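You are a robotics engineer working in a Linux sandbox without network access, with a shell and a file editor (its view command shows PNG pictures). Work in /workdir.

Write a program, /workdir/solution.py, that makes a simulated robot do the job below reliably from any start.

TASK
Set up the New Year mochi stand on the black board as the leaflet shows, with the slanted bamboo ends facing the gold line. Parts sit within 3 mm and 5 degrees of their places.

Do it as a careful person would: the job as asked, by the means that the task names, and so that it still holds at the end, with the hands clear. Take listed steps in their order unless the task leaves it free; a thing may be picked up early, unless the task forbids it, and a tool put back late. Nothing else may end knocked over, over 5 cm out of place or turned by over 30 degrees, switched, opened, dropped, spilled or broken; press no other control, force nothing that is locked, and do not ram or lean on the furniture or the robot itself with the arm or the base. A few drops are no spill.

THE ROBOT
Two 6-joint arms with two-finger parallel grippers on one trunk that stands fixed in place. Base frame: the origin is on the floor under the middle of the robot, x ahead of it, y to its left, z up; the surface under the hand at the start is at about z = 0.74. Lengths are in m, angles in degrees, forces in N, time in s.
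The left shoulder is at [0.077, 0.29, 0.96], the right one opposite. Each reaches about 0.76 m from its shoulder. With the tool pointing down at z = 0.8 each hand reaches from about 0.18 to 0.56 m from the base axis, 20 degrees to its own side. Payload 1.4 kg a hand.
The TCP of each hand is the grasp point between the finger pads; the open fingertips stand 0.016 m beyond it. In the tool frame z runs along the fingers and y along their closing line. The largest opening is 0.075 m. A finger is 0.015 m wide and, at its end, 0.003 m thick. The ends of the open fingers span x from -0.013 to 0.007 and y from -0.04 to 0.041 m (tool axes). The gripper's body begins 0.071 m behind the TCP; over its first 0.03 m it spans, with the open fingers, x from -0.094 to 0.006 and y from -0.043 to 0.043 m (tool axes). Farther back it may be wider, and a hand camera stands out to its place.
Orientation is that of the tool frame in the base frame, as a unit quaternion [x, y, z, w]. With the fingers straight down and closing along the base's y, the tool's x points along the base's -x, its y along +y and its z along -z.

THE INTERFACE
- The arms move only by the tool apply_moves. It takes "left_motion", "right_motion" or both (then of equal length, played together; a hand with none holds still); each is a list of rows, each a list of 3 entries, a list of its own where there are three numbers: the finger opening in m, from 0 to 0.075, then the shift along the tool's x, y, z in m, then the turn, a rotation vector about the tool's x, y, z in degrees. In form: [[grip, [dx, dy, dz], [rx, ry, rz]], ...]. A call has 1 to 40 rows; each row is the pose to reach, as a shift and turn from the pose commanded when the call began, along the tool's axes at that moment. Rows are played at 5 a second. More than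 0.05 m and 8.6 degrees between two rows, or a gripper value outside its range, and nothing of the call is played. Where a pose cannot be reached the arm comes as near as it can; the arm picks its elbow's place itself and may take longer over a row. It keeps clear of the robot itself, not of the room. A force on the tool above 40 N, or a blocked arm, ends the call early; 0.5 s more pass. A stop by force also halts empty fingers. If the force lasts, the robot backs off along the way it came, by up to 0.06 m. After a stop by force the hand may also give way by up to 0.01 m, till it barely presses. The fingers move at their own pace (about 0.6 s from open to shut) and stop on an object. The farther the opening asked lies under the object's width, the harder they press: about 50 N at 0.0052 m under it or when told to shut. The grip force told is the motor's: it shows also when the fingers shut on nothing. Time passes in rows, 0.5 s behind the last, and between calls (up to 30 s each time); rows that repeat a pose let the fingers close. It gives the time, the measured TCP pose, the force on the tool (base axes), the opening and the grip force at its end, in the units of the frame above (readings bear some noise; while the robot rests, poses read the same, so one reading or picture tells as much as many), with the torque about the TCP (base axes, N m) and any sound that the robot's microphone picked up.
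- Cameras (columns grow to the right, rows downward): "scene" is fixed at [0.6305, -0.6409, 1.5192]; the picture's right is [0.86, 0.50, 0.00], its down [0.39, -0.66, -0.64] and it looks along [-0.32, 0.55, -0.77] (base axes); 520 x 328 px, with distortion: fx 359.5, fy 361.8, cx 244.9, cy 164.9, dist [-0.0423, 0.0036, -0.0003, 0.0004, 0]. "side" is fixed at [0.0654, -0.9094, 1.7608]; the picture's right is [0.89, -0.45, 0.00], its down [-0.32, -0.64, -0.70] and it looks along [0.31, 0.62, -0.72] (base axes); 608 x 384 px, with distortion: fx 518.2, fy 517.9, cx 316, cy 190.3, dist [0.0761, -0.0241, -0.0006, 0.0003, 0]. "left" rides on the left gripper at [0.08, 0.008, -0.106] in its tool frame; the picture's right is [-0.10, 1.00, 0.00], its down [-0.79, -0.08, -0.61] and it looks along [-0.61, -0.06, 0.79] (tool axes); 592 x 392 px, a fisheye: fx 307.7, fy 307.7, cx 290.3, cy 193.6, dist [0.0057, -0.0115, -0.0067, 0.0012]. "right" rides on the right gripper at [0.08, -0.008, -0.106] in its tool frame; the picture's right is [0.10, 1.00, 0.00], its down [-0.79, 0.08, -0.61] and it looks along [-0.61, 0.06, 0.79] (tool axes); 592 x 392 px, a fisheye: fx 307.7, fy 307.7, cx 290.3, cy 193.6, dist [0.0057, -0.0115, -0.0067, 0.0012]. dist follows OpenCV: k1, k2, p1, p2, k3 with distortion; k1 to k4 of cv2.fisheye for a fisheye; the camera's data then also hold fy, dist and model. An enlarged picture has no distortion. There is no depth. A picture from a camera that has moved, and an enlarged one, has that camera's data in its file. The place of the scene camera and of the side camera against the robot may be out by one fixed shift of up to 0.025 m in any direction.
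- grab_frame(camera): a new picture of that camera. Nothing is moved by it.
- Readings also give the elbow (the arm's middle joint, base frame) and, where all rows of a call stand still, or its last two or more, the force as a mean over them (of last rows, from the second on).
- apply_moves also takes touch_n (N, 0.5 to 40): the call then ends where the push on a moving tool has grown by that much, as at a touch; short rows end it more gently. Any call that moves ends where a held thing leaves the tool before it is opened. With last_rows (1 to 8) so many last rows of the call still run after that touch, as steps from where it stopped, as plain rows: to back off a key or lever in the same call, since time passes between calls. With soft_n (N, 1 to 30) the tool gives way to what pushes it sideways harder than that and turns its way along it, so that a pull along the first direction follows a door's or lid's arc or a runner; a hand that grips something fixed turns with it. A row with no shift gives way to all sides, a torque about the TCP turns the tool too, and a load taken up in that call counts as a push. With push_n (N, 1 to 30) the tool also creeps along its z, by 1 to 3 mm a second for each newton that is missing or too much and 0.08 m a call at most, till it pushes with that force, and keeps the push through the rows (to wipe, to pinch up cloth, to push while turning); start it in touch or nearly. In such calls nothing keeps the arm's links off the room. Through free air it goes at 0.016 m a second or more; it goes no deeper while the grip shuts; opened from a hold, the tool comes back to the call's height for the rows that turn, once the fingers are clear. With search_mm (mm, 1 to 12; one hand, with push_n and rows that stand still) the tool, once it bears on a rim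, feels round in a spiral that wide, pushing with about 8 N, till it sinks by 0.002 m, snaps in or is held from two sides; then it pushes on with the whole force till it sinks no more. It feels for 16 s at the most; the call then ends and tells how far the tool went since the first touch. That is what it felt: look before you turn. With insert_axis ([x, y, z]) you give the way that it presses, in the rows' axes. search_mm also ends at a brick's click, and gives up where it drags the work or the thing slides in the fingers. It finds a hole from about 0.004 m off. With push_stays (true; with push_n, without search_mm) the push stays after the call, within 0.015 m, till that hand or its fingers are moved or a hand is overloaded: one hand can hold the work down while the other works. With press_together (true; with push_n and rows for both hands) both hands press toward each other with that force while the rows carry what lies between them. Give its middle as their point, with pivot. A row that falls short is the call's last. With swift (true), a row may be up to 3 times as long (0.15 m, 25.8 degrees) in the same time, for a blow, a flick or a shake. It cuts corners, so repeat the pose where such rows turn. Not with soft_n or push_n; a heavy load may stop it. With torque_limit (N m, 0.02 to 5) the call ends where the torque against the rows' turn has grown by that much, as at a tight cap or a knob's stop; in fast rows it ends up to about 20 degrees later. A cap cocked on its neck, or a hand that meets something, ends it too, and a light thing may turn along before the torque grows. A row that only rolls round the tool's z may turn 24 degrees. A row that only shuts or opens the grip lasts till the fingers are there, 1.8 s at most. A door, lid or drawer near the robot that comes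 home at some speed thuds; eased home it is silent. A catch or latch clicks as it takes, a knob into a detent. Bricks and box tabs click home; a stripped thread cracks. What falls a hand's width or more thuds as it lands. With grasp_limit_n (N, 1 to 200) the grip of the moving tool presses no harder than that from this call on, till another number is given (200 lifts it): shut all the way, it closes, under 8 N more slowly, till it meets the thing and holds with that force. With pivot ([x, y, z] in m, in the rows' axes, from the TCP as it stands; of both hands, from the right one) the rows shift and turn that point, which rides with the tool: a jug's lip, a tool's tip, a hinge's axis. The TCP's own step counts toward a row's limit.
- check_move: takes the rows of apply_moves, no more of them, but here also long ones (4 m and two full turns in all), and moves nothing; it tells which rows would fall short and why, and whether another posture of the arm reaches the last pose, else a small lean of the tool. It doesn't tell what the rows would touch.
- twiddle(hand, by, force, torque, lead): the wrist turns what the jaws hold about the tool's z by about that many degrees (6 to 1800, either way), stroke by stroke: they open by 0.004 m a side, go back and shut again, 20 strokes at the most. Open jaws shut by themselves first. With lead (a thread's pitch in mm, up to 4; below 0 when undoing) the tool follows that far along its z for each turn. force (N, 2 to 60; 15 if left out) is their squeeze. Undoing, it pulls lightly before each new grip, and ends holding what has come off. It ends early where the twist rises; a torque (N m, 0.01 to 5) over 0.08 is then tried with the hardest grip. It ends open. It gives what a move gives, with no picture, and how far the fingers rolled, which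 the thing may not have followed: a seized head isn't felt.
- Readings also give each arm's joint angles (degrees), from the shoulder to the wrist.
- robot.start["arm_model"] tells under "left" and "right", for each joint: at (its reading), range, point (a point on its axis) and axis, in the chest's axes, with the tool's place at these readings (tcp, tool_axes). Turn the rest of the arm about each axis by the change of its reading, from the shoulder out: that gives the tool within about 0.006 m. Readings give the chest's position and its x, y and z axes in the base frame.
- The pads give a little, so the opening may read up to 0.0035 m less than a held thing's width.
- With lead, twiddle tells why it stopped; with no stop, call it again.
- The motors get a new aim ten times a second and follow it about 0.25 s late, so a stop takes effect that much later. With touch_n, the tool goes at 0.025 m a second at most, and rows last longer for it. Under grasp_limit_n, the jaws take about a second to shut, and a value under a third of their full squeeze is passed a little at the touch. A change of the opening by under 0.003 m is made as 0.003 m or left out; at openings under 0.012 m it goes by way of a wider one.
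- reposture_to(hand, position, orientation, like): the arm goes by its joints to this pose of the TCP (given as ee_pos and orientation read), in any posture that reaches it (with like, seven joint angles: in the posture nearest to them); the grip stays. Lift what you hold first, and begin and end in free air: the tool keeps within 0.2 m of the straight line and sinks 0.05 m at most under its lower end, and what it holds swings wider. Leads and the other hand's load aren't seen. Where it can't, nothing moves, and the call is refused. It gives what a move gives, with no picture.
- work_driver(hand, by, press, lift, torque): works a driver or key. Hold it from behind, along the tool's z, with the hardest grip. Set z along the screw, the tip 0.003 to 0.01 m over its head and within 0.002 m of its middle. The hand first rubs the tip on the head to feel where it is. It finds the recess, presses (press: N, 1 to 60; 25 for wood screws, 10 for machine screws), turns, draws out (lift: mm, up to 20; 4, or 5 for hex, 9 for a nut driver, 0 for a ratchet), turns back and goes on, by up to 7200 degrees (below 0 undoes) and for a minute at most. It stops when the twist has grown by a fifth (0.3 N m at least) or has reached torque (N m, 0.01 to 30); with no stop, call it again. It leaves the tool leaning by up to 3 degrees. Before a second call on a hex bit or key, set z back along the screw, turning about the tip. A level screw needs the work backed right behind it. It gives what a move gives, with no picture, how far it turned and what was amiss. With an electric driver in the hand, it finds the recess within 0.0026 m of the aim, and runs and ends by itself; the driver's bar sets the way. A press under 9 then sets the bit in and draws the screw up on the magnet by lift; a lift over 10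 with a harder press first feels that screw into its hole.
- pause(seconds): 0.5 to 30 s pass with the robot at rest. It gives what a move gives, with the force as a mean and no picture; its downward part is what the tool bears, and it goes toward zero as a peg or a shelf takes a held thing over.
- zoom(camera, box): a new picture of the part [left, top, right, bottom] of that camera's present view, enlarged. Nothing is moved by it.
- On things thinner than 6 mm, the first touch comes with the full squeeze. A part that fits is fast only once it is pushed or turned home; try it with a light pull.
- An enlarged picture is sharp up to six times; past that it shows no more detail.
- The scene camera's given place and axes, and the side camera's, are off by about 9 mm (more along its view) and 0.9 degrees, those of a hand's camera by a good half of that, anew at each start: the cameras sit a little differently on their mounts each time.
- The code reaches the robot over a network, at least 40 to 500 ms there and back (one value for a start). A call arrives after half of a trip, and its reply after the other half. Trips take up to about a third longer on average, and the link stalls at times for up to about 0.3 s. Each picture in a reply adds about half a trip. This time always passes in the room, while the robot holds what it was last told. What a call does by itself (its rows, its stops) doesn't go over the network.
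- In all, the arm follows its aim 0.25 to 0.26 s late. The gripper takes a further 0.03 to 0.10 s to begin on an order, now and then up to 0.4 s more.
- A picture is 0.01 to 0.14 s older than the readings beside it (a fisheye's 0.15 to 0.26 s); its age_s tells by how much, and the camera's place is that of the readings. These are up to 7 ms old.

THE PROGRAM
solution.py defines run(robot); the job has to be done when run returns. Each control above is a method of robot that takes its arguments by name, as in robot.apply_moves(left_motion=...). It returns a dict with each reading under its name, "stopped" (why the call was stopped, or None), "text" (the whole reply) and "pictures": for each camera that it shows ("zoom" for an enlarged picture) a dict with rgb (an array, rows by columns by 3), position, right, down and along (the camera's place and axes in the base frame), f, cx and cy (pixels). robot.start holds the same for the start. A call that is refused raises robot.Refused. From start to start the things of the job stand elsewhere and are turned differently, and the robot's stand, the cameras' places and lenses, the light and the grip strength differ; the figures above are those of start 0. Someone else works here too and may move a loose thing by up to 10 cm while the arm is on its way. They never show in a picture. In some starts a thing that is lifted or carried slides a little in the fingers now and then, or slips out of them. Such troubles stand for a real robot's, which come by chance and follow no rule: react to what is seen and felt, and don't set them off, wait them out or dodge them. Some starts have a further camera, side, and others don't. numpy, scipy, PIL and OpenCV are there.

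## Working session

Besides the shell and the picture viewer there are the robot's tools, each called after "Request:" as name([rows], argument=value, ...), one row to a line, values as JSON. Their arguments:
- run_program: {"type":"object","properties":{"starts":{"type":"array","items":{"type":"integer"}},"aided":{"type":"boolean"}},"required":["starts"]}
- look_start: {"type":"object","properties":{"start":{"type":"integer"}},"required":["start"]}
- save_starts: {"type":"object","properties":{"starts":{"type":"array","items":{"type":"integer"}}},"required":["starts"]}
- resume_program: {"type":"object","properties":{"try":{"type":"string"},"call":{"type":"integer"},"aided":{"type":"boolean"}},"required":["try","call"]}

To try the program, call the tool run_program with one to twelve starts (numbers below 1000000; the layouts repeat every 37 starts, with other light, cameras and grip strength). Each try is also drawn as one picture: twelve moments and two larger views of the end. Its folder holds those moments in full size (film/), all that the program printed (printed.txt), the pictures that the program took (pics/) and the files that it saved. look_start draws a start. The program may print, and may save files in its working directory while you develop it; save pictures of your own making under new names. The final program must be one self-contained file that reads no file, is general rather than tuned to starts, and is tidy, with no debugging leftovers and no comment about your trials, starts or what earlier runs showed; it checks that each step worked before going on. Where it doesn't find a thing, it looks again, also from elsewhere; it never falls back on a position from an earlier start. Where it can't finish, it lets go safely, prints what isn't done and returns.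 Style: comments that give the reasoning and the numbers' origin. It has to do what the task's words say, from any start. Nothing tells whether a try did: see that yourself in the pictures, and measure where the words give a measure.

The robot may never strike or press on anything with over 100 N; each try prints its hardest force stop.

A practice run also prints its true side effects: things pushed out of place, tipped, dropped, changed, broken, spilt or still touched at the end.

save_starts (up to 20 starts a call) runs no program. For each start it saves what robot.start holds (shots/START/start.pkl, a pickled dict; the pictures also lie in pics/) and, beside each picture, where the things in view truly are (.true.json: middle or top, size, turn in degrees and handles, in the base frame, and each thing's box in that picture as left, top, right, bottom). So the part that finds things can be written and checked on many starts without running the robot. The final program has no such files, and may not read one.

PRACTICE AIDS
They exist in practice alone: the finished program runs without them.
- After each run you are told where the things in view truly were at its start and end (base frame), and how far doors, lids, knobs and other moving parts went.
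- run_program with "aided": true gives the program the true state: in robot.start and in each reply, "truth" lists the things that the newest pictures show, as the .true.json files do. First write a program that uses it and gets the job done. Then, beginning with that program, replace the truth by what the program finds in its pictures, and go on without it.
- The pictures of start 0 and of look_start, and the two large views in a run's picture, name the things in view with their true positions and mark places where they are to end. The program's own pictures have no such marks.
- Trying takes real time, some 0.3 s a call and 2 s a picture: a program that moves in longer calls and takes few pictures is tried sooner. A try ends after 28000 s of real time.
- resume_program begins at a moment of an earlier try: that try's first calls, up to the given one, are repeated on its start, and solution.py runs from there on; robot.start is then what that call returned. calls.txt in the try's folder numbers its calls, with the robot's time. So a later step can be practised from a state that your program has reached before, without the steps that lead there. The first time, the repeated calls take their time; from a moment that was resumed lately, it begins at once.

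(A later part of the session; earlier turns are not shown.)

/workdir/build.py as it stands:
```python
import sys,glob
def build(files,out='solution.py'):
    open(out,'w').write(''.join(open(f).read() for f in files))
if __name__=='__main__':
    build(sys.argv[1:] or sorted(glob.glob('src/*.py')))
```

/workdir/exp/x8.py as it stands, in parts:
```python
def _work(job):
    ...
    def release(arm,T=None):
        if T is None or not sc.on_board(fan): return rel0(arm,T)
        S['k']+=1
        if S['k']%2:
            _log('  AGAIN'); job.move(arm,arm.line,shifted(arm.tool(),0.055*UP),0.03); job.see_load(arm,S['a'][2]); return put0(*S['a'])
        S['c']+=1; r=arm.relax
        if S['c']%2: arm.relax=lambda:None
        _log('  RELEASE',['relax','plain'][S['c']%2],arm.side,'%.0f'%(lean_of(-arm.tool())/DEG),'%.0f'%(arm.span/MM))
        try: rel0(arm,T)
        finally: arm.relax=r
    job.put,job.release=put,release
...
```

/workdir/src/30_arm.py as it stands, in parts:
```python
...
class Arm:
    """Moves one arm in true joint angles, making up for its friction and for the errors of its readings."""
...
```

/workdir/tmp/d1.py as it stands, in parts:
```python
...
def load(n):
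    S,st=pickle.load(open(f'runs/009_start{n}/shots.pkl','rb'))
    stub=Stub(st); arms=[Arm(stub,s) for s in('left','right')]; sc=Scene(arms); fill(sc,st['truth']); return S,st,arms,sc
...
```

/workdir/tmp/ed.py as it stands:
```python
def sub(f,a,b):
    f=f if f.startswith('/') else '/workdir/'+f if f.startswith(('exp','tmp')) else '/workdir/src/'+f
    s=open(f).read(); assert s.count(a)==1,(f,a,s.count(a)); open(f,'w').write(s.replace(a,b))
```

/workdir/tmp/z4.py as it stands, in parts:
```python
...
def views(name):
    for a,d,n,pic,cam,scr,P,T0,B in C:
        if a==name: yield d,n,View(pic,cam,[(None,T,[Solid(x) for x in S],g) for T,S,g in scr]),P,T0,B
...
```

Request:
run_program(starts=[48,56,43,50,52,38], aided=true)

```text
start 48: the program ran to its end; ended at 176 s after 84 calls; force stops 0; side effects: none; picture: runs/034_start48/film.png
truly, at the start (base frame, m): wooden pedestal middle [0.371, 0.409, 0.764], turned -151.0 degrees; offering dish middle [0.452, 0.243, 0.753], turned -99.0 degrees; large round mochi middle [0.449, -0.217, 0.751], turned -18.0 degrees; small round mochi middle [0.533, -0.242, 0.749], turned 176.0 degrees; little orange middle [0.475, -0.37, 0.752], turned -43.0 degrees; paper fan middle [0.638, -0.27, 0.827], turned -95.0 degrees; bamboo posy middle [0.369, 0.022, 0.791], turned -75.0 degrees; bamboo posy middle [0.546, -0.368, 0.791], turned 27.0 degrees; teacup lid middle [0.37, -0.64, 0.755], turned 90.0 degrees; thumb nut middle [0.402, 0.635, 0.749], turned 90.0 degrees; blue teacup middle [0.34, -0.75, 0.773], turned 90.0 degrees; wooden pusher middle [0.492, 0.615, 0.768], turned 90.0 degrees; thumb nut middle [0.402, 0.715, 0.749], turned 90.0 degrees; wooden pusher middle [0.492, 0.7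, 0.768], turned 90.0 degrees; wooden saucer middle [0.47, -0.73, 0.748], turned 90.0 degrees; wooden pusher middle [0.572, 0.665, 0.768], turned 90.0 degrees
truly, at the end (base frame, m): wooden pedestal middle [0.371, 0.409, 0.764], turned -151.0 degrees; offering dish middle [0.452, 0.243, 0.753], turned -99.0 degrees; large round mochi middle [0.449, -0.217, 0.751], turned -18.0 degrees; small round mochi middle [0.533, -0.242, 0.749], turned 176.0 degrees; little orange middle [0.475, -0.37, 0.752], turned -43.0 degrees; paper fan middle [0.568, 0.005, 0.825], turned -89.0 degrees; bamboo posy middle [0.369, 0.022, 0.791], turned -75.0 degrees; bamboo posy middle [0.546, -0.368, 0.791], turned 27.0 degrees; mochi stand leaflet middle [0.709, 0.115, 0.873], turned -87.0 degrees; lacquer board middle [0.508, 0.005, 0.756], turned -90.0 degrees; stone holder middle [0.639, -0.27, 0.757], turned -94.0 degrees
EXC  pickle <class '<run_path>.Arm'>: import of module '<run_path>' failed

start 56: the program ran to its end; ended at 131 s after 68 calls; force stops 0; side effects: none; picture: runs/034_start56/film.png
truly, at the start (base frame, m): wooden pedestal middle [0.327, 0.243, 0.764], turned 4.0 degrees; offering dish middle [0.606, 0.38, 0.753], turned 158.0 degrees; large round mochi middle [0.322, 0.14, 0.751], turned -56.0 degrees; small round mochi middle [0.338, -0.137, 0.749], turned -169.0 degrees; little orange middle [0.32, 0.043, 0.752], turned 102.0 degrees; paper fan middle [0.511, -0.204, 0.827], turned -89.0 degrees; bamboo posy middle [0.362, 0.338, 0.791], turned -89.0 degrees; bamboo posy middle [0.406, -0.073, 0.791], turned 74.0 degrees; lacquer board middle [0.458, 0.105, 0.756], turned -90.0 degrees; stone holder middle [0.512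, -0.204, 0.757], turned -89.0 degrees; wooden pusher middle [0.442, 0.715, 0.768], turned 90.0 degrees; thumb nut middle [0.352, 0.735, 0.749], turned 90.0 degrees; mochi stand leaflet middle [0.686, 0.025, 0.873], turned -91.0 degrees
truly, at the end (base frame, m): wooden pedestal middle [0.327, 0.243, 0.764], turned 4.0 degrees; offering dish middle [0.606, 0.38, 0.753], turned 158.0 degrees; large round mochi middle [0.322, 0.14, 0.751], turned -56.0 degrees; small round mochi middle [0.338, -0.137, 0.749], turned -169.0 degrees; little orange middle [0.32, 0.043, 0.752], turned 102.0 degrees; paper fan middle [0.518, 0.105, 0.825], turned -90.0 degrees; bamboo posy middle [0.362, 0.338, 0.791], turned -89.0 degrees; bamboo posy middle [0.406, -0.073, 0.791], turned 74.0 degrees; lacquer board middle [0.458, 0.105, 0.756], turned -90.0 degrees; mochi stand leaflet middle [0.686, 0.025, 0.873], turned -91.0 degrees; stone holder middle [0.512, -0.204, 0.757], turned -88.0 degrees
EXC  pickle <class '<run_path>.Arm'>: import of module '<run_path>' failed

start 43: the program ran to its end; ended at 155 s after 69 calls; force stops 0; side effects: none; picture: runs/034_start43/film.png
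truly, at the start (base frame, m): wooden pedestal middle [0.661, 0.287, 0.764], turned 32.0 degrees; offering dish middle [0.501, 0.283, 0.753], turned -164.0 degrees; large round mochi middle [0.44, -0.165, 0.751], turned 65.0 degrees; small round mochi middle [0.388, -0.258, 0.749], turned -166.0 degrees; little orange middle [0.513, -0.262, 0.752], turned -115.0 degrees; paper fan middle [0.583, -0.213, 0.827], turned -91.0 degrees; bamboo posy middle [0.347, 0.166, 0.791], turned 78.0 degrees; bamboo posy middle [0.385, -0.036, 0.791], turned -135.0 degrees; lacquer board middle [0.508, 0.055, 0.756], turned -90.0 degrees; teacup lid middle [0.37, -0.59, 0.755], turned 90.0 degrees; blue teacup middle [0.34, -0.7, 0.773], turned 90.0 degrees; wooden saucer middle [0.47, -0.68, 0.748], turned 90.0 degrees; mochi stand leaflet middle [0.746, 0.013, 0.873], turned -96.0 degrees
truly, at the end (base frame, m): wooden pedestal middle [0.661, 0.287, 0.764], turned 32.0 degrees; offering dish middle [0.501, 0.283, 0.753], turned -164.0 degrees; large round mochi middle [0.44, -0.165, 0.751], turned 65.0 degrees; small round mochi middle [0.388, -0.258, 0.749], turned -166.0 degrees; little orange middle [0.513, -0.262, 0.752], turned -115.0 degrees; paper fan middle [0.572, 0.055, 0.825], turned -90.0 degrees; bamboo posy middle [0.347, 0.166, 0.791], turned 78.0 degrees; bamboo posy middle [0.385, -0.036, 0.791], turned -135.0 degrees; lacquer board middle [0.508, 0.055, 0.756], turned -90.0 degrees; mochi stand leaflet middle [0.746, 0.013, 0.873], turned -96.0 degrees; stone holder middle [0.585, -0.211, 0.757], turned -90.0 degrees
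EXC  pickle <class '<run_path>.Arm'>: import of module '<run_path>' failed

start 50: the program ran to its end; ended at 105 s after 67 calls; force stops 0; side effects: none; picture: runs/034_start50/film.png
truly, at the start (base frame, m): wooden pedestal middle [0.316, 0.277, 0.764], turned 127.0 degrees; offering dish middle [0.45, 0.198, 0.753], turned 125.0 degrees; large round mochi middle [0.301, -0.304, 0.751], turned 75.0 degrees; small round mochi middle [0.32, -0.409, 0.749], turned -70.0 degrees; little orange middle [0.333, -0.037, 0.752], turned 16.0 degrees; paper fan middle [0.603, -0.324, 0.827], turned -57.0 degrees; bamboo posy middle [0.3, 0.151, 0.791], turned 113.0 degrees; bamboo posy middle [0.521, -0.295, 0.791], turned 55.0 degrees; teacup lid middle [0.32, -0.69, 0.755], turned 90.0 degrees; lacquer board middle [0.458, -0.045, 0.756], turned -90.0 degrees; mochi stand leaflet middle [0.663, 0.007, 0.873], turned -92.0 degrees; blue teacup middle [0.29, -0.8, 0.773], turned 90.0 degrees; wooden saucer middle [0.42, -0.78, 0.748], turned 90.0 degrees; stone holder middle [0.604, -0.323, 0.757], turned -57.0 degrees; wooden pusher middle [0.442, 0.565, 0.768], turned 90.0 degrees; thumb nut middle [0.352, 0.585, 0.749], turned 90.0 degrees
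truly, at the end (base frame, m): wooden pedestal middle [0.316, 0.277, 0.764], turned 127.0 degrees; offering dish middle [0.45, 0.198, 0.753], turned 125.0 degrees; large round mochi middle [0.301, -0.304, 0.751], turned 75.0 degrees; small round mochi middle [0.32, -0.409, 0.749], turned -70.0 degrees; little orange middle [0.333, -0.037, 0.752], turned 16.0 degrees; paper fan middle [0.518, -0.045, 0.825], turned -90.0 degrees; bamboo posy middle [0.3, 0.151, 0.791], turned 113.0 degrees; bamboo posy middle [0.521, -0.295, 0.791], turned 55.0 degrees; lacquer board middle [0.458, -0.045, 0.756], turned -90.0 degrees; mochi stand leaflet middle [0.663, 0.007, 0.873], turned -92.0 degrees; stone holder middle [0.605, -0.324, 0.757], turned -57.0 degrees
EXC  pickle <class '<run_path>.Arm'>: import of module '<run_path>' failed

start 52: the program ran to its end; ended at 131 s after 72 calls; force stops 0; side effects: none; picture: runs/034_start52/film.png
truly, at the start (base frame, m): wooden pedestal middle [0.426, 0.079, 0.764], turned -175.0 degrees; offering dish middle [0.603, 0.242, 0.753], turned 93.0 degrees; large round mochi middle [0.396, -0.083, 0.751], turned 135.0 degrees; small round mochi middle [0.417, -0.234, 0.749], turned 96.0 degrees; little orange middle [0.399, -0.164, 0.752], turned -119.0 degrees; paper fan middle [0.613, -0.335, 0.827], turned -122.0 degrees; bamboo posy middle [0.502, 0.085, 0.791], turned -70.0 degrees; bamboo posy middle [0.528, -0.43, 0.791], turned 63.0 degrees; thumb nut middle [0.452, 0.535, 0.749], turned 90.0 degrees; thumb nut middle [0.452, 0.615, 0.749], turned 90.0 degrees; wooden pusher middle [0.542, 0.515, 0.768], turned 90.0 degrees; wooden pusher middle [0.542, 0.6, 0.768], turned 90.0 degrees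; teacup lid middle [0.42, -0.74, 0.755], turned 90.0 degrees; wooden pusher middle [0.622, 0.565, 0.768], turned 90.0 degrees; stone holder middle [0.614, -0.335, 0.757], turned -122.0 degrees; blue teacup middle [0.39, -0.85, 0.773], turned 90.0 degrees
truly, at the end (base frame, m): wooden pedestal middle [0.426, 0.079, 0.764], turned -175.0 degrees; offering dish middle [0.603, 0.242, 0.753], turned 93.0 degrees; large round mochi middle [0.396, -0.083, 0.751], turned 135.0 degrees; small round mochi middle [0.417, -0.234, 0.749], turned 96.0 degrees; little orange middle [0.399, -0.164, 0.752], turned -119.0 degrees; paper fan middle [0.622, -0.095, 0.825], turned -90.0 degrees; bamboo posy middle [0.502, 0.085, 0.791], turned -70.0 degrees; bamboo posy middle [0.528, -0.43, 0.791], turned 63.0 degrees; lacquer board middle [0.558, -0.095, 0.756], turned -90.0 degrees; mochi stand leaflet middle [0.806, -0.087, 0.873], turned -91.0 degrees; stone holder middle [0.614, -0.336, 0.757], turned -122.0 degrees
EXC  pickle <class '<run_path>.Arm'>: import of module '<run_path>' failed

start 38: the program ran to its end; ended at 178 s after 89 calls; force stops 0; side effects: none; picture: runs/034_start38/film.png
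truly, at the start (base frame, m): wooden pedestal middle [0.379, 0.03, 0.764], turned 28.0 degrees; offering dish middle [0.535, 0.331, 0.753], turned 95.0 degrees; large round mochi middle [0.506, -0.322, 0.751], turned -127.0 degrees; small round mochi middle [0.472, -0.138, 0.749], turned -167.0 degrees; little orange middle [0.35, 0.127, 0.752], turned 64.0 degrees; paper fan middle [0.583, -0.207, 0.827], turned -90.0 degrees; bamboo posy middle [0.408, 0.388, 0.791], turned 28.0 degrees; bamboo posy middle [0.377, -0.094, 0.791], turned -167.0 degrees; teacup lid middle [0.37, -0.59, 0.755], turned 90.0 degrees; lacquer board middle [0.508, 0.055, 0.756], turned -90.0 degrees; blue teacup middle [0.34, -0.7, 0.773], turned 90.0 degrees; wooden saucer middle [0.47, -0.68, 0.748], turned 90.0 degrees
truly, at the end (base frame, m): wooden pedestal middle [0.379, 0.03, 0.764], turned 28.0 degrees; offering dish middle [0.535, 0.331, 0.753], turned 95.0 degrees; large round mochi middle [0.506, -0.322, 0.751], turned -127.0 degrees; small round mochi middle [0.472, -0.138, 0.749], turned -167.0 degrees; little orange middle [0.35, 0.127, 0.752], turned 64.0 degrees; paper fan middle [0.567, 0.056, 0.825], turned -90.0 degrees; bamboo posy middle [0.408, 0.388, 0.791], turned 28.0 degrees; bamboo posy middle [0.377, -0.094, 0.791], turned -167.0 degrees; lacquer board middle [0.508, 0.055, 0.756], turned -90.0 degrees; mochi stand leaflet middle [0.766, 0.028, 0.873], turned -92.0 degrees; stone holder middle [0.584, -0.207, 0.757], turned -90.0 degrees
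EXC  pickle <class '<run_path>.Arm'>: import of module '<run_path>' failed
```

```bash
cd /workdir; export PYTHONPATH=$PYTHONPATH:/workdir/tmp; python3 - <<'E'
from ed import sub
sub('exp/x8.py',"""S['c']+=1; r=arm.relax
        if S['c']%2: arm.relax=lambda:None""","""S['c']+=1; r=Arm.relax
        if S['c']%2: Arm.relax=lambda s:None""")
sub('exp/x8.py',"finally: arm.relax=r","finally: Arm.relax=r")
E
cat > tmp/h5.py <<'E'
import glob,re,sys
for d in sorted(glob.glob('runs/%s_*'%sys.argv[1])):
    out=[]; rel=False
    for l in open(d+'/log.txt'):
        m=re.search(r'\[(\S+) (\S+) (\S+) \|',l)
        if l.startswith('PLAN fan') and 'handover' not in l: out.append('\n  %s%s'%(l.split()[4][0],l.split()[7]))
        if l.startswith('TROUBLE'): out.append('!! '+l.strip())
        if l.startswith('  over'): out.append('(%s,%s,%.0f)'%(m[1],m[2],float(m[3])))
        if l.startswith('  press'): out.append('p%.0f'%float(m[3])+('(%s,%s)'%(m[1],m[2]) if float(m[3])>11.5 and len(sys.argv)>2 else ''))
        if l.startswith('  stir'): out.append('s%.0f'%float(m[3])+('(%s,%s)'%(m[1],m[2]) if float(m[3])>11.5 else ''))
        if 'AGAIN' in l: out.append('|')
        if 'RELEASE' in l: out.append(l.split()[1].upper()); rel=True
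        if 'SEATED' in l and rel: out.append('[%s %s]'%tuple(l.split('|')[1].split()[:2]))
        m=re.match(r'  LEAN (\S+) (\S+) ',l)
        if m and rel: out.append('=> %s/%s'%(m[1],m[2])); rel=False
    print(d[5:],' '.join(out))
E
python3 tmp/h5.py 034;  python3 build.py src/*.py exp/hook.py exp/x8.py
```

```text
034_start38 
  l49/16 (1.3,-1.7,27) p8 p0 | (1.0,1.8,20) p14 s6 p-0 PLAIN [-0.3 0.5] => -0.9/0.0
034_start43 
  r60/56 (-1.3,2.5,23) p14 s9 p-1 | (-3.2,-2.1,19) p14 s9 p3 s-1 RELAX [0.2 -0.1] => 3.1/-0.1
034_start48 
  l65/43 (1.2,1.7,24) p9 p1 | (1.0,2.4,21) p10 p-0 PLAIN [0.4 -0.1] => 0.2/0.1
034_start50 
  r60/47 (-2.3,1.1,22) p10 p1 | (0.2,0.9,23) p11 p1 PLAIN [0.4 0.0] => -0.1/-0.0
034_start52 
  r60/57 (1.2,0.6,25) p14 s12(0.1,-0.3) s9 p0 | (1.3,0.2,25) p15 s12(0.0,-0.1) s10 p1 PLAIN [-0.2 -0.3] => 3.1/-0.2
034_start56 
  r60/39 (1.8,-0.2,25) p9 p-0 | (-0.1,1.4,24) p8 p2 s-0 PLAIN [0.0 -0.1] => 0.1/0.0
```

Request:
run_program(starts=[48,56,43,50,52,38], aided=true)

```text
start 48: the program ran to its end; ended at 382 s after 201 calls; force stops 0; side effects: none; picture: runs/035_start48/film.png
truly, at the start (base frame, m): wooden pedestal middle [0.371, 0.409, 0.764], turned -151.0 degrees; offering dish middle [0.452, 0.243, 0.753], turned -99.0 degrees; large round mochi middle [0.449, -0.217, 0.751], turned -18.0 degrees; small round mochi middle [0.533, -0.242, 0.749], turned 176.0 degrees; little orange middle [0.475, -0.37, 0.752], turned -43.0 degrees; paper fan middle [0.638, -0.27, 0.827], turned -95.0 degrees; bamboo posy middle [0.369, 0.022, 0.791], turned -75.0 degrees; bamboo posy middle [0.546, -0.368, 0.791], turned 27.0 degrees; teacup lid middle [0.37, -0.64, 0.755], turned 90.0 degrees; thumb nut middle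 [0.402, 0.635, 0.749], turned 90.0 degrees; blue teacup middle [0.34, -0.75, 0.773], turned 90.0 degrees; wooden pusher middle [0.492, 0.615, 0.768], turned 90.0 degrees; thumb nut middle [0.402, 0.715, 0.749], turned 90.0 degrees; wooden pusher middle [0.492, 0.7, 0.768], turned 90.0 degrees; wooden saucer middle [0.47, -0.73, 0.748], turned 90.0 degrees; wooden pusher middle [0.572, 0.665, 0.768], turned 90.0 degrees
truly, at the end (base frame, m): wooden pedestal middle [0.371, 0.409, 0.764], turned -151.0 degrees; offering dish middle [0.452, 0.243, 0.753], turned -99.0 degrees; large round mochi middle [0.449, -0.217, 0.751], turned -18.0 degrees; small round mochi middle [0.533, -0.242, 0.749], turned 176.0 degrees; little orange middle [0.475, -0.37, 0.752], turned -43.0 degrees; paper fan middle [0.572, 0.007, 0.825], turned -90.0 degrees; bamboo posy middle [0.369, 0.022, 0.791], turned -75.0 degrees; bamboo posy middle [0.546, -0.368, 0.791], turned 27.0 degrees; lacquer board middle [0.508, 0.006, 0.756], turned -90.0 degrees; mochi stand leaflet middle [0.709, 0.115, 0.873], turned -87.0 degrees; teacup lid middle [0.37, -0.64, 0.755], turned 90.0 degrees; blue teacup middle [0.34, -0.75, 0.773], turned 90.0 degrees; wooden saucer middle [0.47, -0.73, 0.748], turned 90.0 degrees; stone holder middle [0.639, -0.271, 0.757], turned -95.0 degrees
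experiment

start 56: the program ran to its end; ended at 264 s after 127 calls; force stops 0; side effects: none; picture: runs/035_start56/film.png
truly, at the start (base frame, m): wooden pedestal middle [0.327, 0.243, 0.764], turned 4.0 degrees; offering dish middle [0.606, 0.38, 0.753], turned 158.0 degrees; large round mochi middle [0.322, 0.14, 0.751], turned -56.0 degrees; small round mochi middle [0.338, -0.137, 0.749], turned -169.0 degrees; little orange middle [0.32, 0.043, 0.752], turned 102.0 degrees; paper fan middle [0.511, -0.204, 0.827], turned -89.0 degrees; bamboo posy middle [0.362, 0.338, 0.791], turned -89.0 degrees; bamboo posy middle [0.406, -0.073, 0.791], turned 74.0 degrees; lacquer board middle [0.458, 0.105, 0.756], turned -90.0 degrees; stone holder middle [0.512, -0.204, 0.757], turned -89.0 degrees; wooden pusher middle [0.442, 0.715, 0.768], turned 90.0 degrees; thumb nut middle [0.352, 0.735, 0.749], turned 90.0 degrees; mochi stand leaflet middle [0.686, 0.025, 0.873], turned -91.0 degrees
truly, at the end (base frame, m): wooden pedestal middle [0.327, 0.243, 0.764], turned 4.0 degrees; offering dish middle [0.606, 0.38, 0.753], turned 158.0 degrees; large round mochi middle [0.322, 0.14, 0.751], turned -56.0 degrees; small round mochi middle [0.338, -0.137, 0.749], turned -169.0 degrees; little orange middle [0.32, 0.043, 0.752], turned 102.0 degrees; paper fan middle [0.511, 0.011, 0.779], turned -92.0 degrees; bamboo posy middle [0.362, 0.338, 0.791], turned -89.0 degrees; bamboo posy middle [0.406, -0.073, 0.791], turned 74.0 degrees; teacup lid middle [0.32, -0.54, 0.755], turned 90.0 degrees; blue teacup middle [0.29, -0.65, 0.773], turned 90.0 degrees; wooden saucer middle [0.42, -0.63, 0.748], turned 90.0 degrees; thumb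 nut middle [0.352, 0.735, 0.749], turned 90.0 degrees; wooden pusher middle [0.442, 0.715, 0.768], turned 90.0 degrees; thumb nut middle [0.352, 0.815, 0.749], turned 90.0 degrees; wooden pusher middle [0.442, 0.8, 0.768], turned 90.0 degrees
experiment

start 43: the program ran to its end; ended at 706 s after 316 calls; force stops 0; side effects: ny fan is still touched; picture: runs/035_start43/film.png
truly, at the start (base frame, m): wooden pedestal middle [0.661, 0.287, 0.764], turned 32.0 degrees; offering dish middle [0.501, 0.283, 0.753], turned -164.0 degrees; large round mochi middle [0.44, -0.165, 0.751], turned 65.0 degrees; small round mochi middle [0.388, -0.258, 0.749], turned -166.0 degrees; little orange middle [0.513, -0.262, 0.752], turned -115.0 degrees; paper fan middle [0.583, -0.213, 0.827], turned -91.0 degrees; bamboo posy middle [0.347, 0.166, 0.791], turned 78.0 degrees; bamboo posy middle [0.385, -0.036, 0.791], turned -135.0 degrees; lacquer board middle [0.508, 0.055, 0.756], turned -90.0 degrees; teacup lid middle [0.37, -0.59, 0.755], turned 90.0 degrees; blue teacup middle [0.34, -0.7, 0.773], turned 90.0 degrees; wooden saucer middle [0.47, -0.68, 0.748], turned 90.0 degrees; mochi stand leaflet middle [0.746, 0.013, 0.873], turned -96.0 degrees
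truly, at the end (base frame, m): wooden pedestal middle [0.661, 0.287, 0.764], turned 32.0 degrees; offering dish middle [0.501, 0.283, 0.753], turned -164.0 degrees; large round mochi middle [0.44, -0.165, 0.751], turned 65.0 degrees; small round mochi middle [0.388, -0.258, 0.749], turned -166.0 degrees; little orange middle [0.513, -0.262, 0.752], turned -115.0 degrees; paper fan middle [0.581, 0.043, 0.863], turned -91.0 degrees; bamboo posy middle [0.347, 0.166, 0.791], turned 78.0 degrees; bamboo posy middle [0.385, -0.036, 0.791], turned -135.0 degrees; lacquer board middle [0.501, 0.044, 0.756], turned -90.0 degrees; mochi stand leaflet middle [0.746, 0.013, 0.873], turned -96.0 degrees; stone holder middle [0.585, -0.212, 0.757], turned -91.0 degrees
experiment

start 50: the program ran to its end; ended at 540 s after 361 calls; force stops 0; side effects: ny fan is still touched; picture: runs/035_start50/film.png
truly, at the start (base frame, m): wooden pedestal middle [0.316, 0.277, 0.764], turned 127.0 degrees; offering dish middle [0.45, 0.198, 0.753], turned 125.0 degrees; large round mochi middle [0.301, -0.304, 0.751], turned 75.0 degrees; small round mochi middle [0.32, -0.409, 0.749], turned -70.0 degrees; little orange middle [0.333, -0.037, 0.752], turned 16.0 degrees; paper fan middle [0.603, -0.324, 0.827], turned -57.0 degrees; bamboo posy middle [0.3, 0.151, 0.791], turned 113.0 degrees; bamboo posy middle [0.521, -0.295, 0.791], turned 55.0 degrees; teacup lid middle [0.32, -0.69, 0.755], turned 90.0 degrees; lacquer board middle [0.458, -0.045, 0.756], turned -90.0 degrees; mochi stand leaflet middle [0.663, 0.007, 0.873], turned -92.0 degrees; blue teacup middle [0.29, -0.8, 0.773], turned 90.0 degrees; wooden saucer middle [0.42, -0.78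, 0.748], turned 90.0 degrees; stone holder middle [0.604, -0.323, 0.757], turned -57.0 degrees; wooden pusher middle [0.442, 0.565, 0.768], turned 90.0 degrees; thumb nut middle [0.352, 0.585, 0.749], turned 90.0 degrees
truly, at the end (base frame, m): wooden pedestal middle [0.316, 0.277, 0.764], turned 127.0 degrees; offering dish middle [0.45, 0.198, 0.753], turned 125.0 degrees; large round mochi middle [0.301, -0.304, 0.751], turned 75.0 degrees; small round mochi middle [0.32, -0.409, 0.749], turned -70.0 degrees; little orange middle [0.333, -0.037, 0.752], turned 16.0 degrees; paper fan middle [0.496, -0.032, 0.896], turned -89.0 degrees; bamboo posy middle [0.3, 0.151, 0.791], turned 113.0 degrees; bamboo posy middle [0.521, -0.295, 0.791], turned 55.0 degrees; lacquer board middle [0.446, -0.033, 0.756], turned -90.0 degrees; mochi stand leaflet middle [0.663, 0.007, 0.873], turned -92.0 degrees; stone holder middle [0.604, -0.323, 0.757], turned -56.0 degrees
experiment

start 52: the program ran to its end; ended at 557 s after 361 calls; force stops 0; side effects: none; picture: runs/035_start52/film.png
truly, at the start (base frame, m): wooden pedestal middle [0.426, 0.079, 0.764], turned -175.0 degrees; offering dish middle [0.603, 0.242, 0.753], turned 93.0 degrees; large round mochi middle [0.396, -0.083, 0.751], turned 135.0 degrees; small round mochi middle [0.417, -0.234, 0.749], turned 96.0 degrees; little orange middle [0.399, -0.164, 0.752], turned -119.0 degrees; paper fan middle [0.613, -0.335, 0.827], turned -122.0 degrees; bamboo posy middle [0.502, 0.085, 0.791], turned -70.0 degrees; bamboo posy middle [0.528, -0.43, 0.791], turned 63.0 degrees; thumb nut middle [0.452, 0.535, 0.749], turned 90.0 degrees; thumb nut middle [0.452, 0.615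, 0.749], turned 90.0 degrees; wooden pusher middle [0.542, 0.515, 0.768], turned 90.0 degrees; wooden pusher middle [0.542, 0.6, 0.768], turned 90.0 degrees; teacup lid middle [0.42, -0.74, 0.755], turned 90.0 degrees; wooden pusher middle [0.622, 0.565, 0.768], turned 90.0 degrees; stone holder middle [0.614, -0.335, 0.757], turned -122.0 degrees; blue teacup middle [0.39, -0.85, 0.773], turned 90.0 degrees
truly, at the end (base frame, m): wooden pedestal middle [0.426, 0.079, 0.764], turned -175.0 degrees; offering dish middle [0.603, 0.242, 0.753], turned 93.0 degrees; large round mochi middle [0.396, -0.083, 0.751], turned 135.0 degrees; small round mochi middle [0.417, -0.234, 0.749], turned 96.0 degrees; little orange middle [0.399, -0.164, 0.752], turned -119.0 degrees; paper fan middle [0.615, -0.096, 0.825], turned -90.0 degrees; bamboo posy middle [0.502, 0.085, 0.791], turned -70.0 degrees; bamboo posy middle [0.528, -0.43, 0.791], turned 63.0 degrees; lacquer board middle [0.556, -0.095, 0.756], turned -90.0 degrees; mochi stand leaflet middle [0.806, -0.087, 0.873], turned -91.0 degrees; stone holder middle [0.614, -0.335, 0.757], turned -122.0 degrees
experiment

start 38: the program ran to its end; ended at 692 s after 406 calls; force stops 0; side effects: none; picture: runs/035_start38/film.png
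truly, at the start (base frame, m): wooden pedestal middle [0.379, 0.03, 0.764], turned 28.0 degrees; offering dish middle [0.535, 0.331, 0.753], turned 95.0 degrees; large round mochi middle [0.506, -0.322, 0.751], turned -127.0 degrees; small round mochi middle [0.472, -0.138, 0.749], turned -167.0 degrees; little orange middle [0.35, 0.127, 0.752], turned 64.0 degrees; paper fan middle [0.583, -0.207, 0.827], turned -90.0 degrees; bamboo posy middle [0.408, 0.388, 0.791], turned 28.0 degrees; bamboo posy middle [0.377, -0.094, 0.791], turned -167.0 degrees; teacup lid middle [0.37, -0.59, 0.755], turned 90.0 degrees; lacquer board middle [0.508, 0.055, 0.756], turned -90.0 degrees; blue teacup middle [0.34, -0.7, 0.773], turned 90.0 degrees; wooden saucer middle [0.47, -0.68, 0.748], turned 90.0 degrees
truly, at the end (base frame, m): wooden pedestal middle [0.379, 0.03, 0.764], turned 28.0 degrees; offering dish middle [0.535, 0.331, 0.753], turned 95.0 degrees; large round mochi middle [0.506, -0.322, 0.751], turned -127.0 degrees; small round mochi middle [0.472, -0.138, 0.749], turned -167.0 degrees; little orange middle [0.35, 0.127, 0.752], turned 64.0 degrees; paper fan middle [0.568, 0.057, 0.825], turned -89.0 degrees; bamboo posy middle [0.408, 0.388, 0.791], turned 28.0 degrees; bamboo posy middle [0.377, -0.094, 0.791], turned -167.0 degrees; lacquer board middle [0.508, 0.056, 0.756], turned -90.0 degrees; mochi stand leaflet middle [0.766, 0.028, 0.873], turned -92.0 degrees; stone holder middle [0.584, -0.207, 0.757], turned -89.0 degrees
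experiment
```

```bash
cd /workdir; python3 tmp/h5.py 035
```

```text
035_start38 
  l54/8 (3.1,1.5,23) p9 p1 | (-2.3,-1.0,19) p15 s4 p-0 PLAIN [-1.6 1.1] => 2.8/0.0 
  l65/16 (-1.6,-0.7,22) p16 s8 p0 | (0.2,-0.5,23) p9 p-0 RELAX [-0.0 -0.1] => 2.8/-0.1 
  r79/16 (1.5,0.4,23) p10 p1 | (1.3,0.3,24) p9 p2 s-2 PLAIN [-0.5 -1.6] => -2.2/0.0 
  l69/17 (-6.7,-1.4,18) p8 p0 | (2.5,2.0,24) p15 s7 p-1 RELAX [-0.3 0.5] => 1.2/-0.0 
  r74/20 (1.2,1.1,24) p14 s7 p-1 | (3.5,-0.6,24) p14 s8 p1 PLAIN [0.0 -1.1] => -1.6/-0.0 
  l60/18 (-2.1,0.1,21) p16 s11 p0 | (1.0,-0.8,24) p16 s9 p-0 RELAX [0.1 0.5] => 3.2/-0.1 
  l70/15 (-2.1,1.5,16) p10 p0 | (-1.7,0.1,21) p8 p-1 PLAIN [-0.4 0.0] => 0.1/-0.0
035_start43 
  r60/56 (-0.9,-0.2,22) p15 s10 p-0 | (-0.6,0.3,25) p9 p-0 RELAX [0.1 -0.0] => 3.2/-0.0 
  r70/21 
  r74/18 (-1.0,-1.3,20) p10 p-1 | (0.3,-1.1,22) p14 s7 p1 PLAIN [-0.0 -0.7] => -1.7/-0.1 
  l55/15 
  l55/12 
  l55/17 
  l54/11 
  l56/16 
  l54/13 !! TROUBLE @163 t360 the fan doesn't get to its place 
  l54/13 (-1.3,1.5,19) p11 p3 s2 s2 | (0.5,1.5,20) p9 p1 RELAX [-0.2 0.2] => -0.0/0.1 
  r70/22 
  r70/22 
  r70/22 
  r72/20 
  r73/21 
  r73/19 
  r72/21 
  r73/19 !! TROUBLE @265 t571 the fan doesn't get to its place 
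  r73/19 
  r72/22 
  r73/19 
  r73/21 
  r73/19 
  r73/22 !! TROUBLE @298 t654 the fan doesn't get to its place 
  r73/22 
  r73/19 
  r72/22 !! TROUBLE @316 t704 the fan or its place doesn't show as it should
035_start48 
  l65/43 (-0.3,-2.0,23) p10 p-0 | (0.5,-1.2,22) p8 p-1 RELAX [-0.0 -0.1] => 0.2/0.1 
  l64/25 (-2.2,-0.3,21) p9 p-1 | (0.3,-0.0,24) p8 p-1 PLAIN [0.3 -0.1] => 2.1/0.1 
  l64/24 (0.9,-1.0,28) p16 s8 p-1 | (-1.9,-0.1,19) p12 s4 p-1 RELAX [0.1 -0.1] => 3.4/0.0 
  r70/22 !! TROUBLE @198 t368 the fan isn't where it was !! TROUBLE @201 t381 no grip takes the fan toward its place !! TROUBLE @201 t381 no grip takes the fan toward its place !! TROUBLE @201 t381 no grip takes the fan toward its place
035_start50 
  r60/47 (0.2,0.6,24) p15 s13(-0.4,0.3) s9 p0 | (-0.4,0.5,25) p10 p1 RELAX [0.4 0.1] => 2.9/-0.4 
  l50/36 (1.5,1.7,21) p15 s7 p-1 | (3.8,0.7,23) p8 p-0 PLAIN [0.6 -0.3] => -0.1/-0.0 
  r59/29 (-1.8,1.1,22) p6 p2 s0 | (1.5,1.0,24) p16 s11 p0 RELAX [-0.2 0.2] => 0.4/0.1 
  r55/35 (-1.0,2.3,24) p8 p1 | (1.8,-3.2,21) p13 s8 p3 s1 PLAIN [0.0 -0.1] => 3.2/0.1 
  l56/53 (0.7,-1.9,25) p15 s11 p-1 | (-0.3,-1.8,24) p14 s9 p-1 RELAX [0.1 0.3] => 3.1/0.0 
  l56/53 !! TROUBLE @300 t439 the fan or its place doesn't show as it should 
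  l60/51 (-0.8,-0.8,21) p17 s18(-0.7,-0.9) s18(-1.6,-0.6) (0.3,1.6,23) p11 p8 s9 s9 (-0.9,-0.8,24) p11 p2 (-2.2,-1.1,21) p9 p7 s8 s7 !! TROUBLE @360 t538 the fan won't go into its place
035_start52 
  r60/58 (0.2,0.7,23) p13 s11 p1 | (-0.6,1.4,23) p14 s12 s10 p2 PLAIN [-0.3 -0.0] => 3.2/-0.1 
  r56/68 (1.1,1.3,25) p9 p1 | (0.3,1.0,23) p11 p1 RELAX [0.2 0.1] => -1.4/0.0 
  r61/61 (-0.2,-0.7,24) p10 p0 | (0.6,0.9,24) p11 p1 PLAIN [-0.1 -0.0] => 3.3/-0.1 
  r56/68 (-0.2,-0.4,24) p9 p1 | (-0.4,0.5,24) p10 p-0 RELAX [0.1 0.1] => 3.2/-0.1 
  r56/68 (-0.4,-0.2,23) p11 p-1 | (0.2,-2.6,24) p15 s12(0.0,-0.2) s9 p2 s0 PLAIN [0.2 -0.1] => 3.2/-0.1 
  r66/53 (0.9,0.3,25) p11 p2 s-0 | (-1.3,0.8,22) p11 p1 RELAX [-0.1 -0.4] => 3.1/-0.2 
  r66/52 (0.7,0.2,24) p14 s11 p0 | (-0.3,-0.2,23) p8 p2 s-0 PLAIN [0.1 -0.6] => -1.1/-0.1
035_start56 
  r60/38 (-0.6,1.2,24) p15 s9 p2 s0 | (2.1,-0.7,24) p9 p-2 PLAIN [-0.1 -0.3] => -3.1/0.1 
  r60/39 
  r58/29 (0.5,0.2,23) p10 p2 | (0.6,0.5,24) p12 s12(-1.0,-0.6) s12(-1.3,0.8) RELAX [-0.7 0.3] !! TROUBLE @123 t239 the fan isn't where it was let go
```

```bash
cd /workdir; awk '/PLAN fan/{c++} c>=2' runs/035_start56/log.txt | grep -v "board True" | cut -c1-150 | head -60; echo ======; awk '/PLAN fan/{c++} c>=5 && c<=9' runs/035_start43/log.txt | cut -c1-150 | head -60
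```

```text
PLAN fan @69 t135 right cost 1.4 60/39  > 59/38 goal [66.0, 0.0, -16.0] 
  measure fan @73 t149 q0.65 n281 [-1.2 2.0 -0.4 | -0.3 -0.3 -0.2] est-truth -1.0 2.2 z0.3 yaw -0.1 lean 3.4/3
  LEAN -3.4 -0.2 [(3, [-4.0, 0.0])]
  approach @74 t154 [-3.2 1.7 -0.8 | 0.2 0.3 0.6]
  measure fan @76 t154 q0.55 n271 [0.2 0.0 0.8 | -0.1 0.0 0.1] est-truth -0.8 2.3 z1.0 yaw 0.0 lean 3.4/3
  LEAN -3.4 -0.3 [(3, [-4.0, 0.0])]
  nudge [0.0 0.5 -2.1 | -0.7 0.5 0.3]
  nudge [-0.4 -0.3 -0.1 | -1.2 0.3 0.8]
  grip @79 t160 0.0 -> 2.0 mm 59.0 N
  watch @82 t170 left face 0.90
  measure fan @86 t170 q0.70 n458 [-0.5 -1.0 -17.4 | -1.9 -0.2 -0.1] est-truth -2.8 1.1 z4.0 yaw -1.8 lean 1.9/2
PLAN fan @86 t170 right cost 0.3 58/29 held > 60/38 goal [66.0, 0.0, -16.0] 
  watch @89 t185 left face 0.89
  board False q0.99 n51 seen [-2.9 -3.8 0.0 | 0.2 0.1 -0.8] drift [0.0 0.0 0.0 | 0.0 0.0 0.0]
  measure fan @92 t185 q0.75 n199 [-0.2 0.9 -2.5 | -1.2 0.0 0.0] est-truth -0.7 2.0 z2.5 yaw -2.2 lean 1.2/1
  board False q0.59 n122 seen [0.0 -0.1 -0.1 | 0.1 0.0 0.0] drift [1.2 1.2 2.6 | 0.0 0.1 -0.1]
  board False q1.00 n52 seen [-2.7 -3.6 0.0 | 0.2 0.0 -0.8] drift [0.0 0.0 0.0 | 0.0 0.0 0.0]
  approach @96 t193 [0.7 -0.2 0.3 | 0.2 0.0 0.1]
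  over [0.5 0.2 23.4 | 0.2 0.0 0.1]
  press @97 t197 [-1.2 0.1 9.6 | -0.1 0.5 -0.5]
  press @98 t200 [-1.7 0.5 1.5 | 0.2 0.2 0.2]
  board False q1.00 n55 seen [-2.9 -4.0 0.2 | 0.3 0.0 -0.9] drift [0.0 0.0 0.0 | 0.0 0.0 0.0]
  measure fan @101 t200 q0.67 n204 [-0.4 1.1 -5.1 | -3.0 -0.1 0.7] est-truth -1.6 11.5 z-3.2 yaw 0.2 lean 2.6/2
  AGAIN
  board False q0.72 n52 seen [0.1 -0.2 0.2 | -0.1 0.1 -0.0] drift [1.9 3.3 0.9 | 0.2 0.7 1.2]
  board False q1.00 n56 seen [-3.0 -4.0 -0.0 | 0.4 0.1 -0.9] drift [0.0 0.0 0.0 | 0.0 0.0 0.0]
  board False q0.67 n48 seen [0.1 -0.2 -0.0 | 0.0 0.1 0.0] drift [1.9 3.3 0.9 | 0.2 0.7 1.2]
  board False q1.00 n57 seen [-2.8 -3.6 -0.0 | 0.4 0.0 -0.9] drift [0.0 0.0 0.0 | 0.0 0.0 0.0]
  approach @108 t213 [0.4 -0.1 1.2 | 0.2 -0.1 0.1]
  over [0.6 0.5 24.4 | 0.2 -0.1 0.1]
  press @109 t217 [1.6 -0.3 11.5 | -0.2 -0.5 -0.1]
  stir @110 t222 [-1.0 -0.6 11.7 | 0.1 0.2 -0.0]
  stir @111 t228 [-1.3 0.8 11.9 | -0.1 -0.2 0.2]
  board False q1.00 n59 seen [-2.5 -3.5 0.2 | 0.4 0.0 -0.9] drift [0.0 0.0 0.0 | 0.0 0.0 0.0]
  measure fan @114 t228 q0.68 n248 [-0.4 0.3 -12.4 | -0.5 0.4 2.3] est-truth -1.5 12.2 z-14.1 yaw 2.7 lean 0.8/5
  RELEASE relax right 65 3
  SEATED [-2.9 1.4 -0.9 | -0.7 0.3 2.7]
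  grip @116 t232 17.0 -> 17.0 mm 0.1 N
  board False q0.59 n64 seen [-0.2 0.7 -0.9 | -0.8 -0.3 0.4] drift [0.0 0.0 0.0 | 0.0 0.0 0.0]
  measure fan @120 t234 q0.12 n263 NONE
  watch @121 t239 right face 0.56
  measure fan @123 t239 q0.05 n299 NONE
TROUBLE @123 t239 the fan isn't where it was let go
  find fan 1 none
END @127 t264 cpu 30
======
PLAN fan @137 t291 left cost 0.8 55/12 held > 55/17 goal [66.0, 0.0, -16.0] 
  watch @140 t309 right face 0.90
  board True q0.95 n383 seen [-1.2 -2.2 -2.8 | 0.3 -0.0 -0.1] drift [0.4 1.7 1.1 | -0.4 0.2 0.1]
  board False q0.50 n144 seen [-0.2 -0.1 0.0 | 0.0 -0.1 -0.0] drift [0.0 0.0 0.0 | 0.0 0.0 0.0]
  measure fan @143 t309 q0.78 n133 [0.4 -0.2 -8.9 | -1.2 0.1 -0.6] est-truth -1.1 -2.2 z-5.9 yaw 0.9 lean 1.5/0
PLAN fan @143 t309 left cost 0.5 55/17 held > 54/16 goal [66.0, 0.0, -16.0] 
  watch @146 t325 right face 0.89
  board True q0.93 n423 seen [1.7 -2.4 -1.3 | 0.1 -0.1 0.0] drift [-1.0 1.9 1.1 | -0.1 0.0 -0.0]
  board True q0.96 n89 seen [1.7 -5.4 -1.6 | -0.4 -0.1 -0.4] drift [0.2 6.1 3.5 | 0.2 0.2 0.5]
  measure fan @150 t325 q0.65 n417 [1.2 0.8 8.0 | 1.3 -0.8 -0.1] est-truth -1.4 -3.4 z5.4 yaw -0.1 lean 2.2/2
PLAN fan @150 t325 left cost 0.7 54/11 held > 55/16 goal [66.0, -0.0, -16.0] 
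  watch @153 t343 right face 0.90
  board True q0.95 n374 seen [-0.6 -1.2 -1.8 | 0.2 -0.0 0.0] drift [0.3 0.9 1.2 | -0.2 0.1 -0.0]
  board False q0.48 n138 seen [-0.3 -0.1 0.1 | 0.0 -0.1 -0.0] drift [0.0 0.0 0.0 | 0.0 0.0 0.0]
  measure fan @156 t343 q0.80 n133 [-1.2 1.2 -5.5 | -1.3 0.7 0.1] est-truth -1.4 -0.5 z-2.1 yaw 0.5 lean 2.0/1
PLAN fan @156 t343 left cost 0.5 56/16 held > 54/16 goal [66.0, 0.0, -16.0] 
  watch @159 t360 right face 0.89
  board True q0.94 n414 seen [0.4 -1.8 -0.7 | 0.1 -0.0 -0.0] drift [-0.3 1.5 0.6 | -0.1 -0.0 0.0]
  board True q0.96 n91 seen [1.5 -5.5 -1.6 | -0.4 -0.2 -0.3] drift [0.7 5.7 3.5 | 0.2 0.3 0.4]
  measure fan @163 t360 q0.62 n417 [1.4 -1.1 5.7 | 1.3 -0.8 -0.1] est-truth -1.0 -3.6 z4.9 yaw 0.1 lean 2.1/1
PLAN fan @163 t360 left cost 0.7 54/13 held > 55/16 goal [66.0, 0.0, -16.0] 
TROUBLE @163 t360 the fan doesn't get to its place
```

```bash
cd /workdir; cat > tmp/h6.py <<'E'
import pickle,sys,numpy as np
for d in sys.argv[1:]:
    V,start=pickle.load(open(d+'/views.pkl','rb')); last=None; print(d)
    for v in V:
        t={x['name']:x for x in v['truth'] or []}
        b=t.get('lacquer board'); f=t.get('paper fan')
        if b:
            c=np.r_[b['centre'][:2],b['yaw']/1e3]
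            if last is not None and np.abs(c-last[1]).max()>0.0015: print('  board moved between',last[0],v['n'],(c-last[1])*1e3,'fan',f and (f['centre'],f['tilt']))
            last=v['n'],c
E
python3 tmp/h6.py runs/035_*; awk '/PLAN fan/{c++} c>=4 && c<=4' runs/035_start43/log.txt | cut -c1-150 | head -60;  awk '/PLAN fan/{c++} c>=6 && c<=6' runs/035_start50/log.txt | cut -c1-150 | head -60
```

```text
runs/035_start38
runs/035_start43
  board moved between 74 81 [ -6. -11.   0.] fan ([0.571, 0.058, 0.873], 2)
runs/035_start48
runs/035_start50
  board moved between 294 299 [-12.  12.   0.] fan ([0.524, -0.047, 0.878], 3)
runs/035_start52
runs/035_start56
  board moved between 76 83 [-3. -3. -2.] fan ([0.53, 0.102, 0.844], 2)
PLAN fan @121 t251 left cost 1.7 55/15  > 54/16 goal [66.0, 0.0, -16.0] 
  board True q0.67 n499 seen [0.0 -5.7 0.3 | -0.3 -0.0 0.1] drift [0.9 0.6 0.2 | 0.1 -0.1 -0.2]
  measure fan @125 t267 q0.79 n196 [0.1 -2.3 0.3 | 0.3 -1.1 0.7] est-truth -1.4 -2.2 z0.8 yaw 1.0 lean 2.9/2
  LEAN -2.9 0.2 [(2, [-3.0, 0.0])]
  approach @126 t274 [-0.1 -0.2 -0.8 | -0.2 0.4 -0.0]
  board True q0.93 n405 seen [-0.0 -6.8 0.5 | -0.2 -0.4 0.0] drift [0.8 4.1 1.9 | 0.2 0.0 -0.2]
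  measure fan @128 t274 q0.76 n279 [0.2 1.0 -1.1 | -0.2 0.4 -0.6] est-truth -0.7 -0.9 z-0.3 yaw 0.3 lean 2.5/2
  LEAN -2.5 -0.0 [(2, [-3.0, 0.0])]
  nudge [-0.4 -0.4 -1.4 | 0.1 -0.5 0.4]
  grip @130 t279 0.0 -> 2.2 mm 53.4 N
  watch @133 t291 right face 0.89
  board True q0.92 n433 seen [2.0 -7.2 -0.5 | -0.1 -0.2 -0.2] drift [-1.2 2.9 1.2 | -0.1 -0.0 0.0]
  board True q0.98 n65 seen [2.6 -6.4 -2.3 | -0.4 -0.1 -0.4] drift [-1.3 6.1 4.5 | 0.3 -0.1 0.6]
  measure fan @137 t291 q0.61 n425 [1.9 -1.5 6.8 | 0.8 -1.1 -0.2] est-truth -2.2 -2.9 z5.2 yaw 0.9 lean 1.8/2
PLAN fan @287 t413 left cost 1.2 56/53  > 59/51 goal [66.0, 0.0, -16.0] 
  board False q0.00 n0 seen [0.0 0.0 0.0 | 0.0 0.0 0.0] drift [0.0 0.0 0.0 | 0.0 0.0 0.0]
  measure fan @291 t421 q0.98 n270 [1.2 0.8 0.3 | 0.0 0.3 0.0] est-truth 1.0 1.1 z0.9 yaw 0.0 lean 3.4/3
  LEAN 3.4 0.0 [(3, [4.0, 0.0])]
  approach @292 t427 [-0.7 -0.8 -0.9 | 0.1 0.3 -0.2]
  board True q0.89 n245 seen [0.1 0.6 0.2 | 0.1 -0.1 0.2] drift [-0.1 -0.4 -0.2 | -0.1 0.1 -0.1]
  measure fan @294 t427 q0.94 n132 [1.0 -1.0 0.5 | 0.0 0.2 -0.4] est-truth 2.2 -0.0 z1.4 yaw -0.4 lean 3.6/3
  LEAN 3.6 0.0 [(3, [4.0, 0.0])]
  grip @295 t429 0.0 -> 9.1 mm 46.7 N
  watch @298 t439 right face 0.25
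  board False q0.78 n23 seen [2.7 2.0 1.5 | 0.1 -0.2 0.3] drift [0.0 0.0 0.0 | 0.0 0.0 0.0]
  board False q0.33 n462 seen [-0.0 1.6 -0.2 | -0.2 0.0 0.1] drift [0.0 0.0 0.0 | 0.0 0.0 0.0]
TROUBLE @300 t439 the fan or its place doesn't show as it should
```

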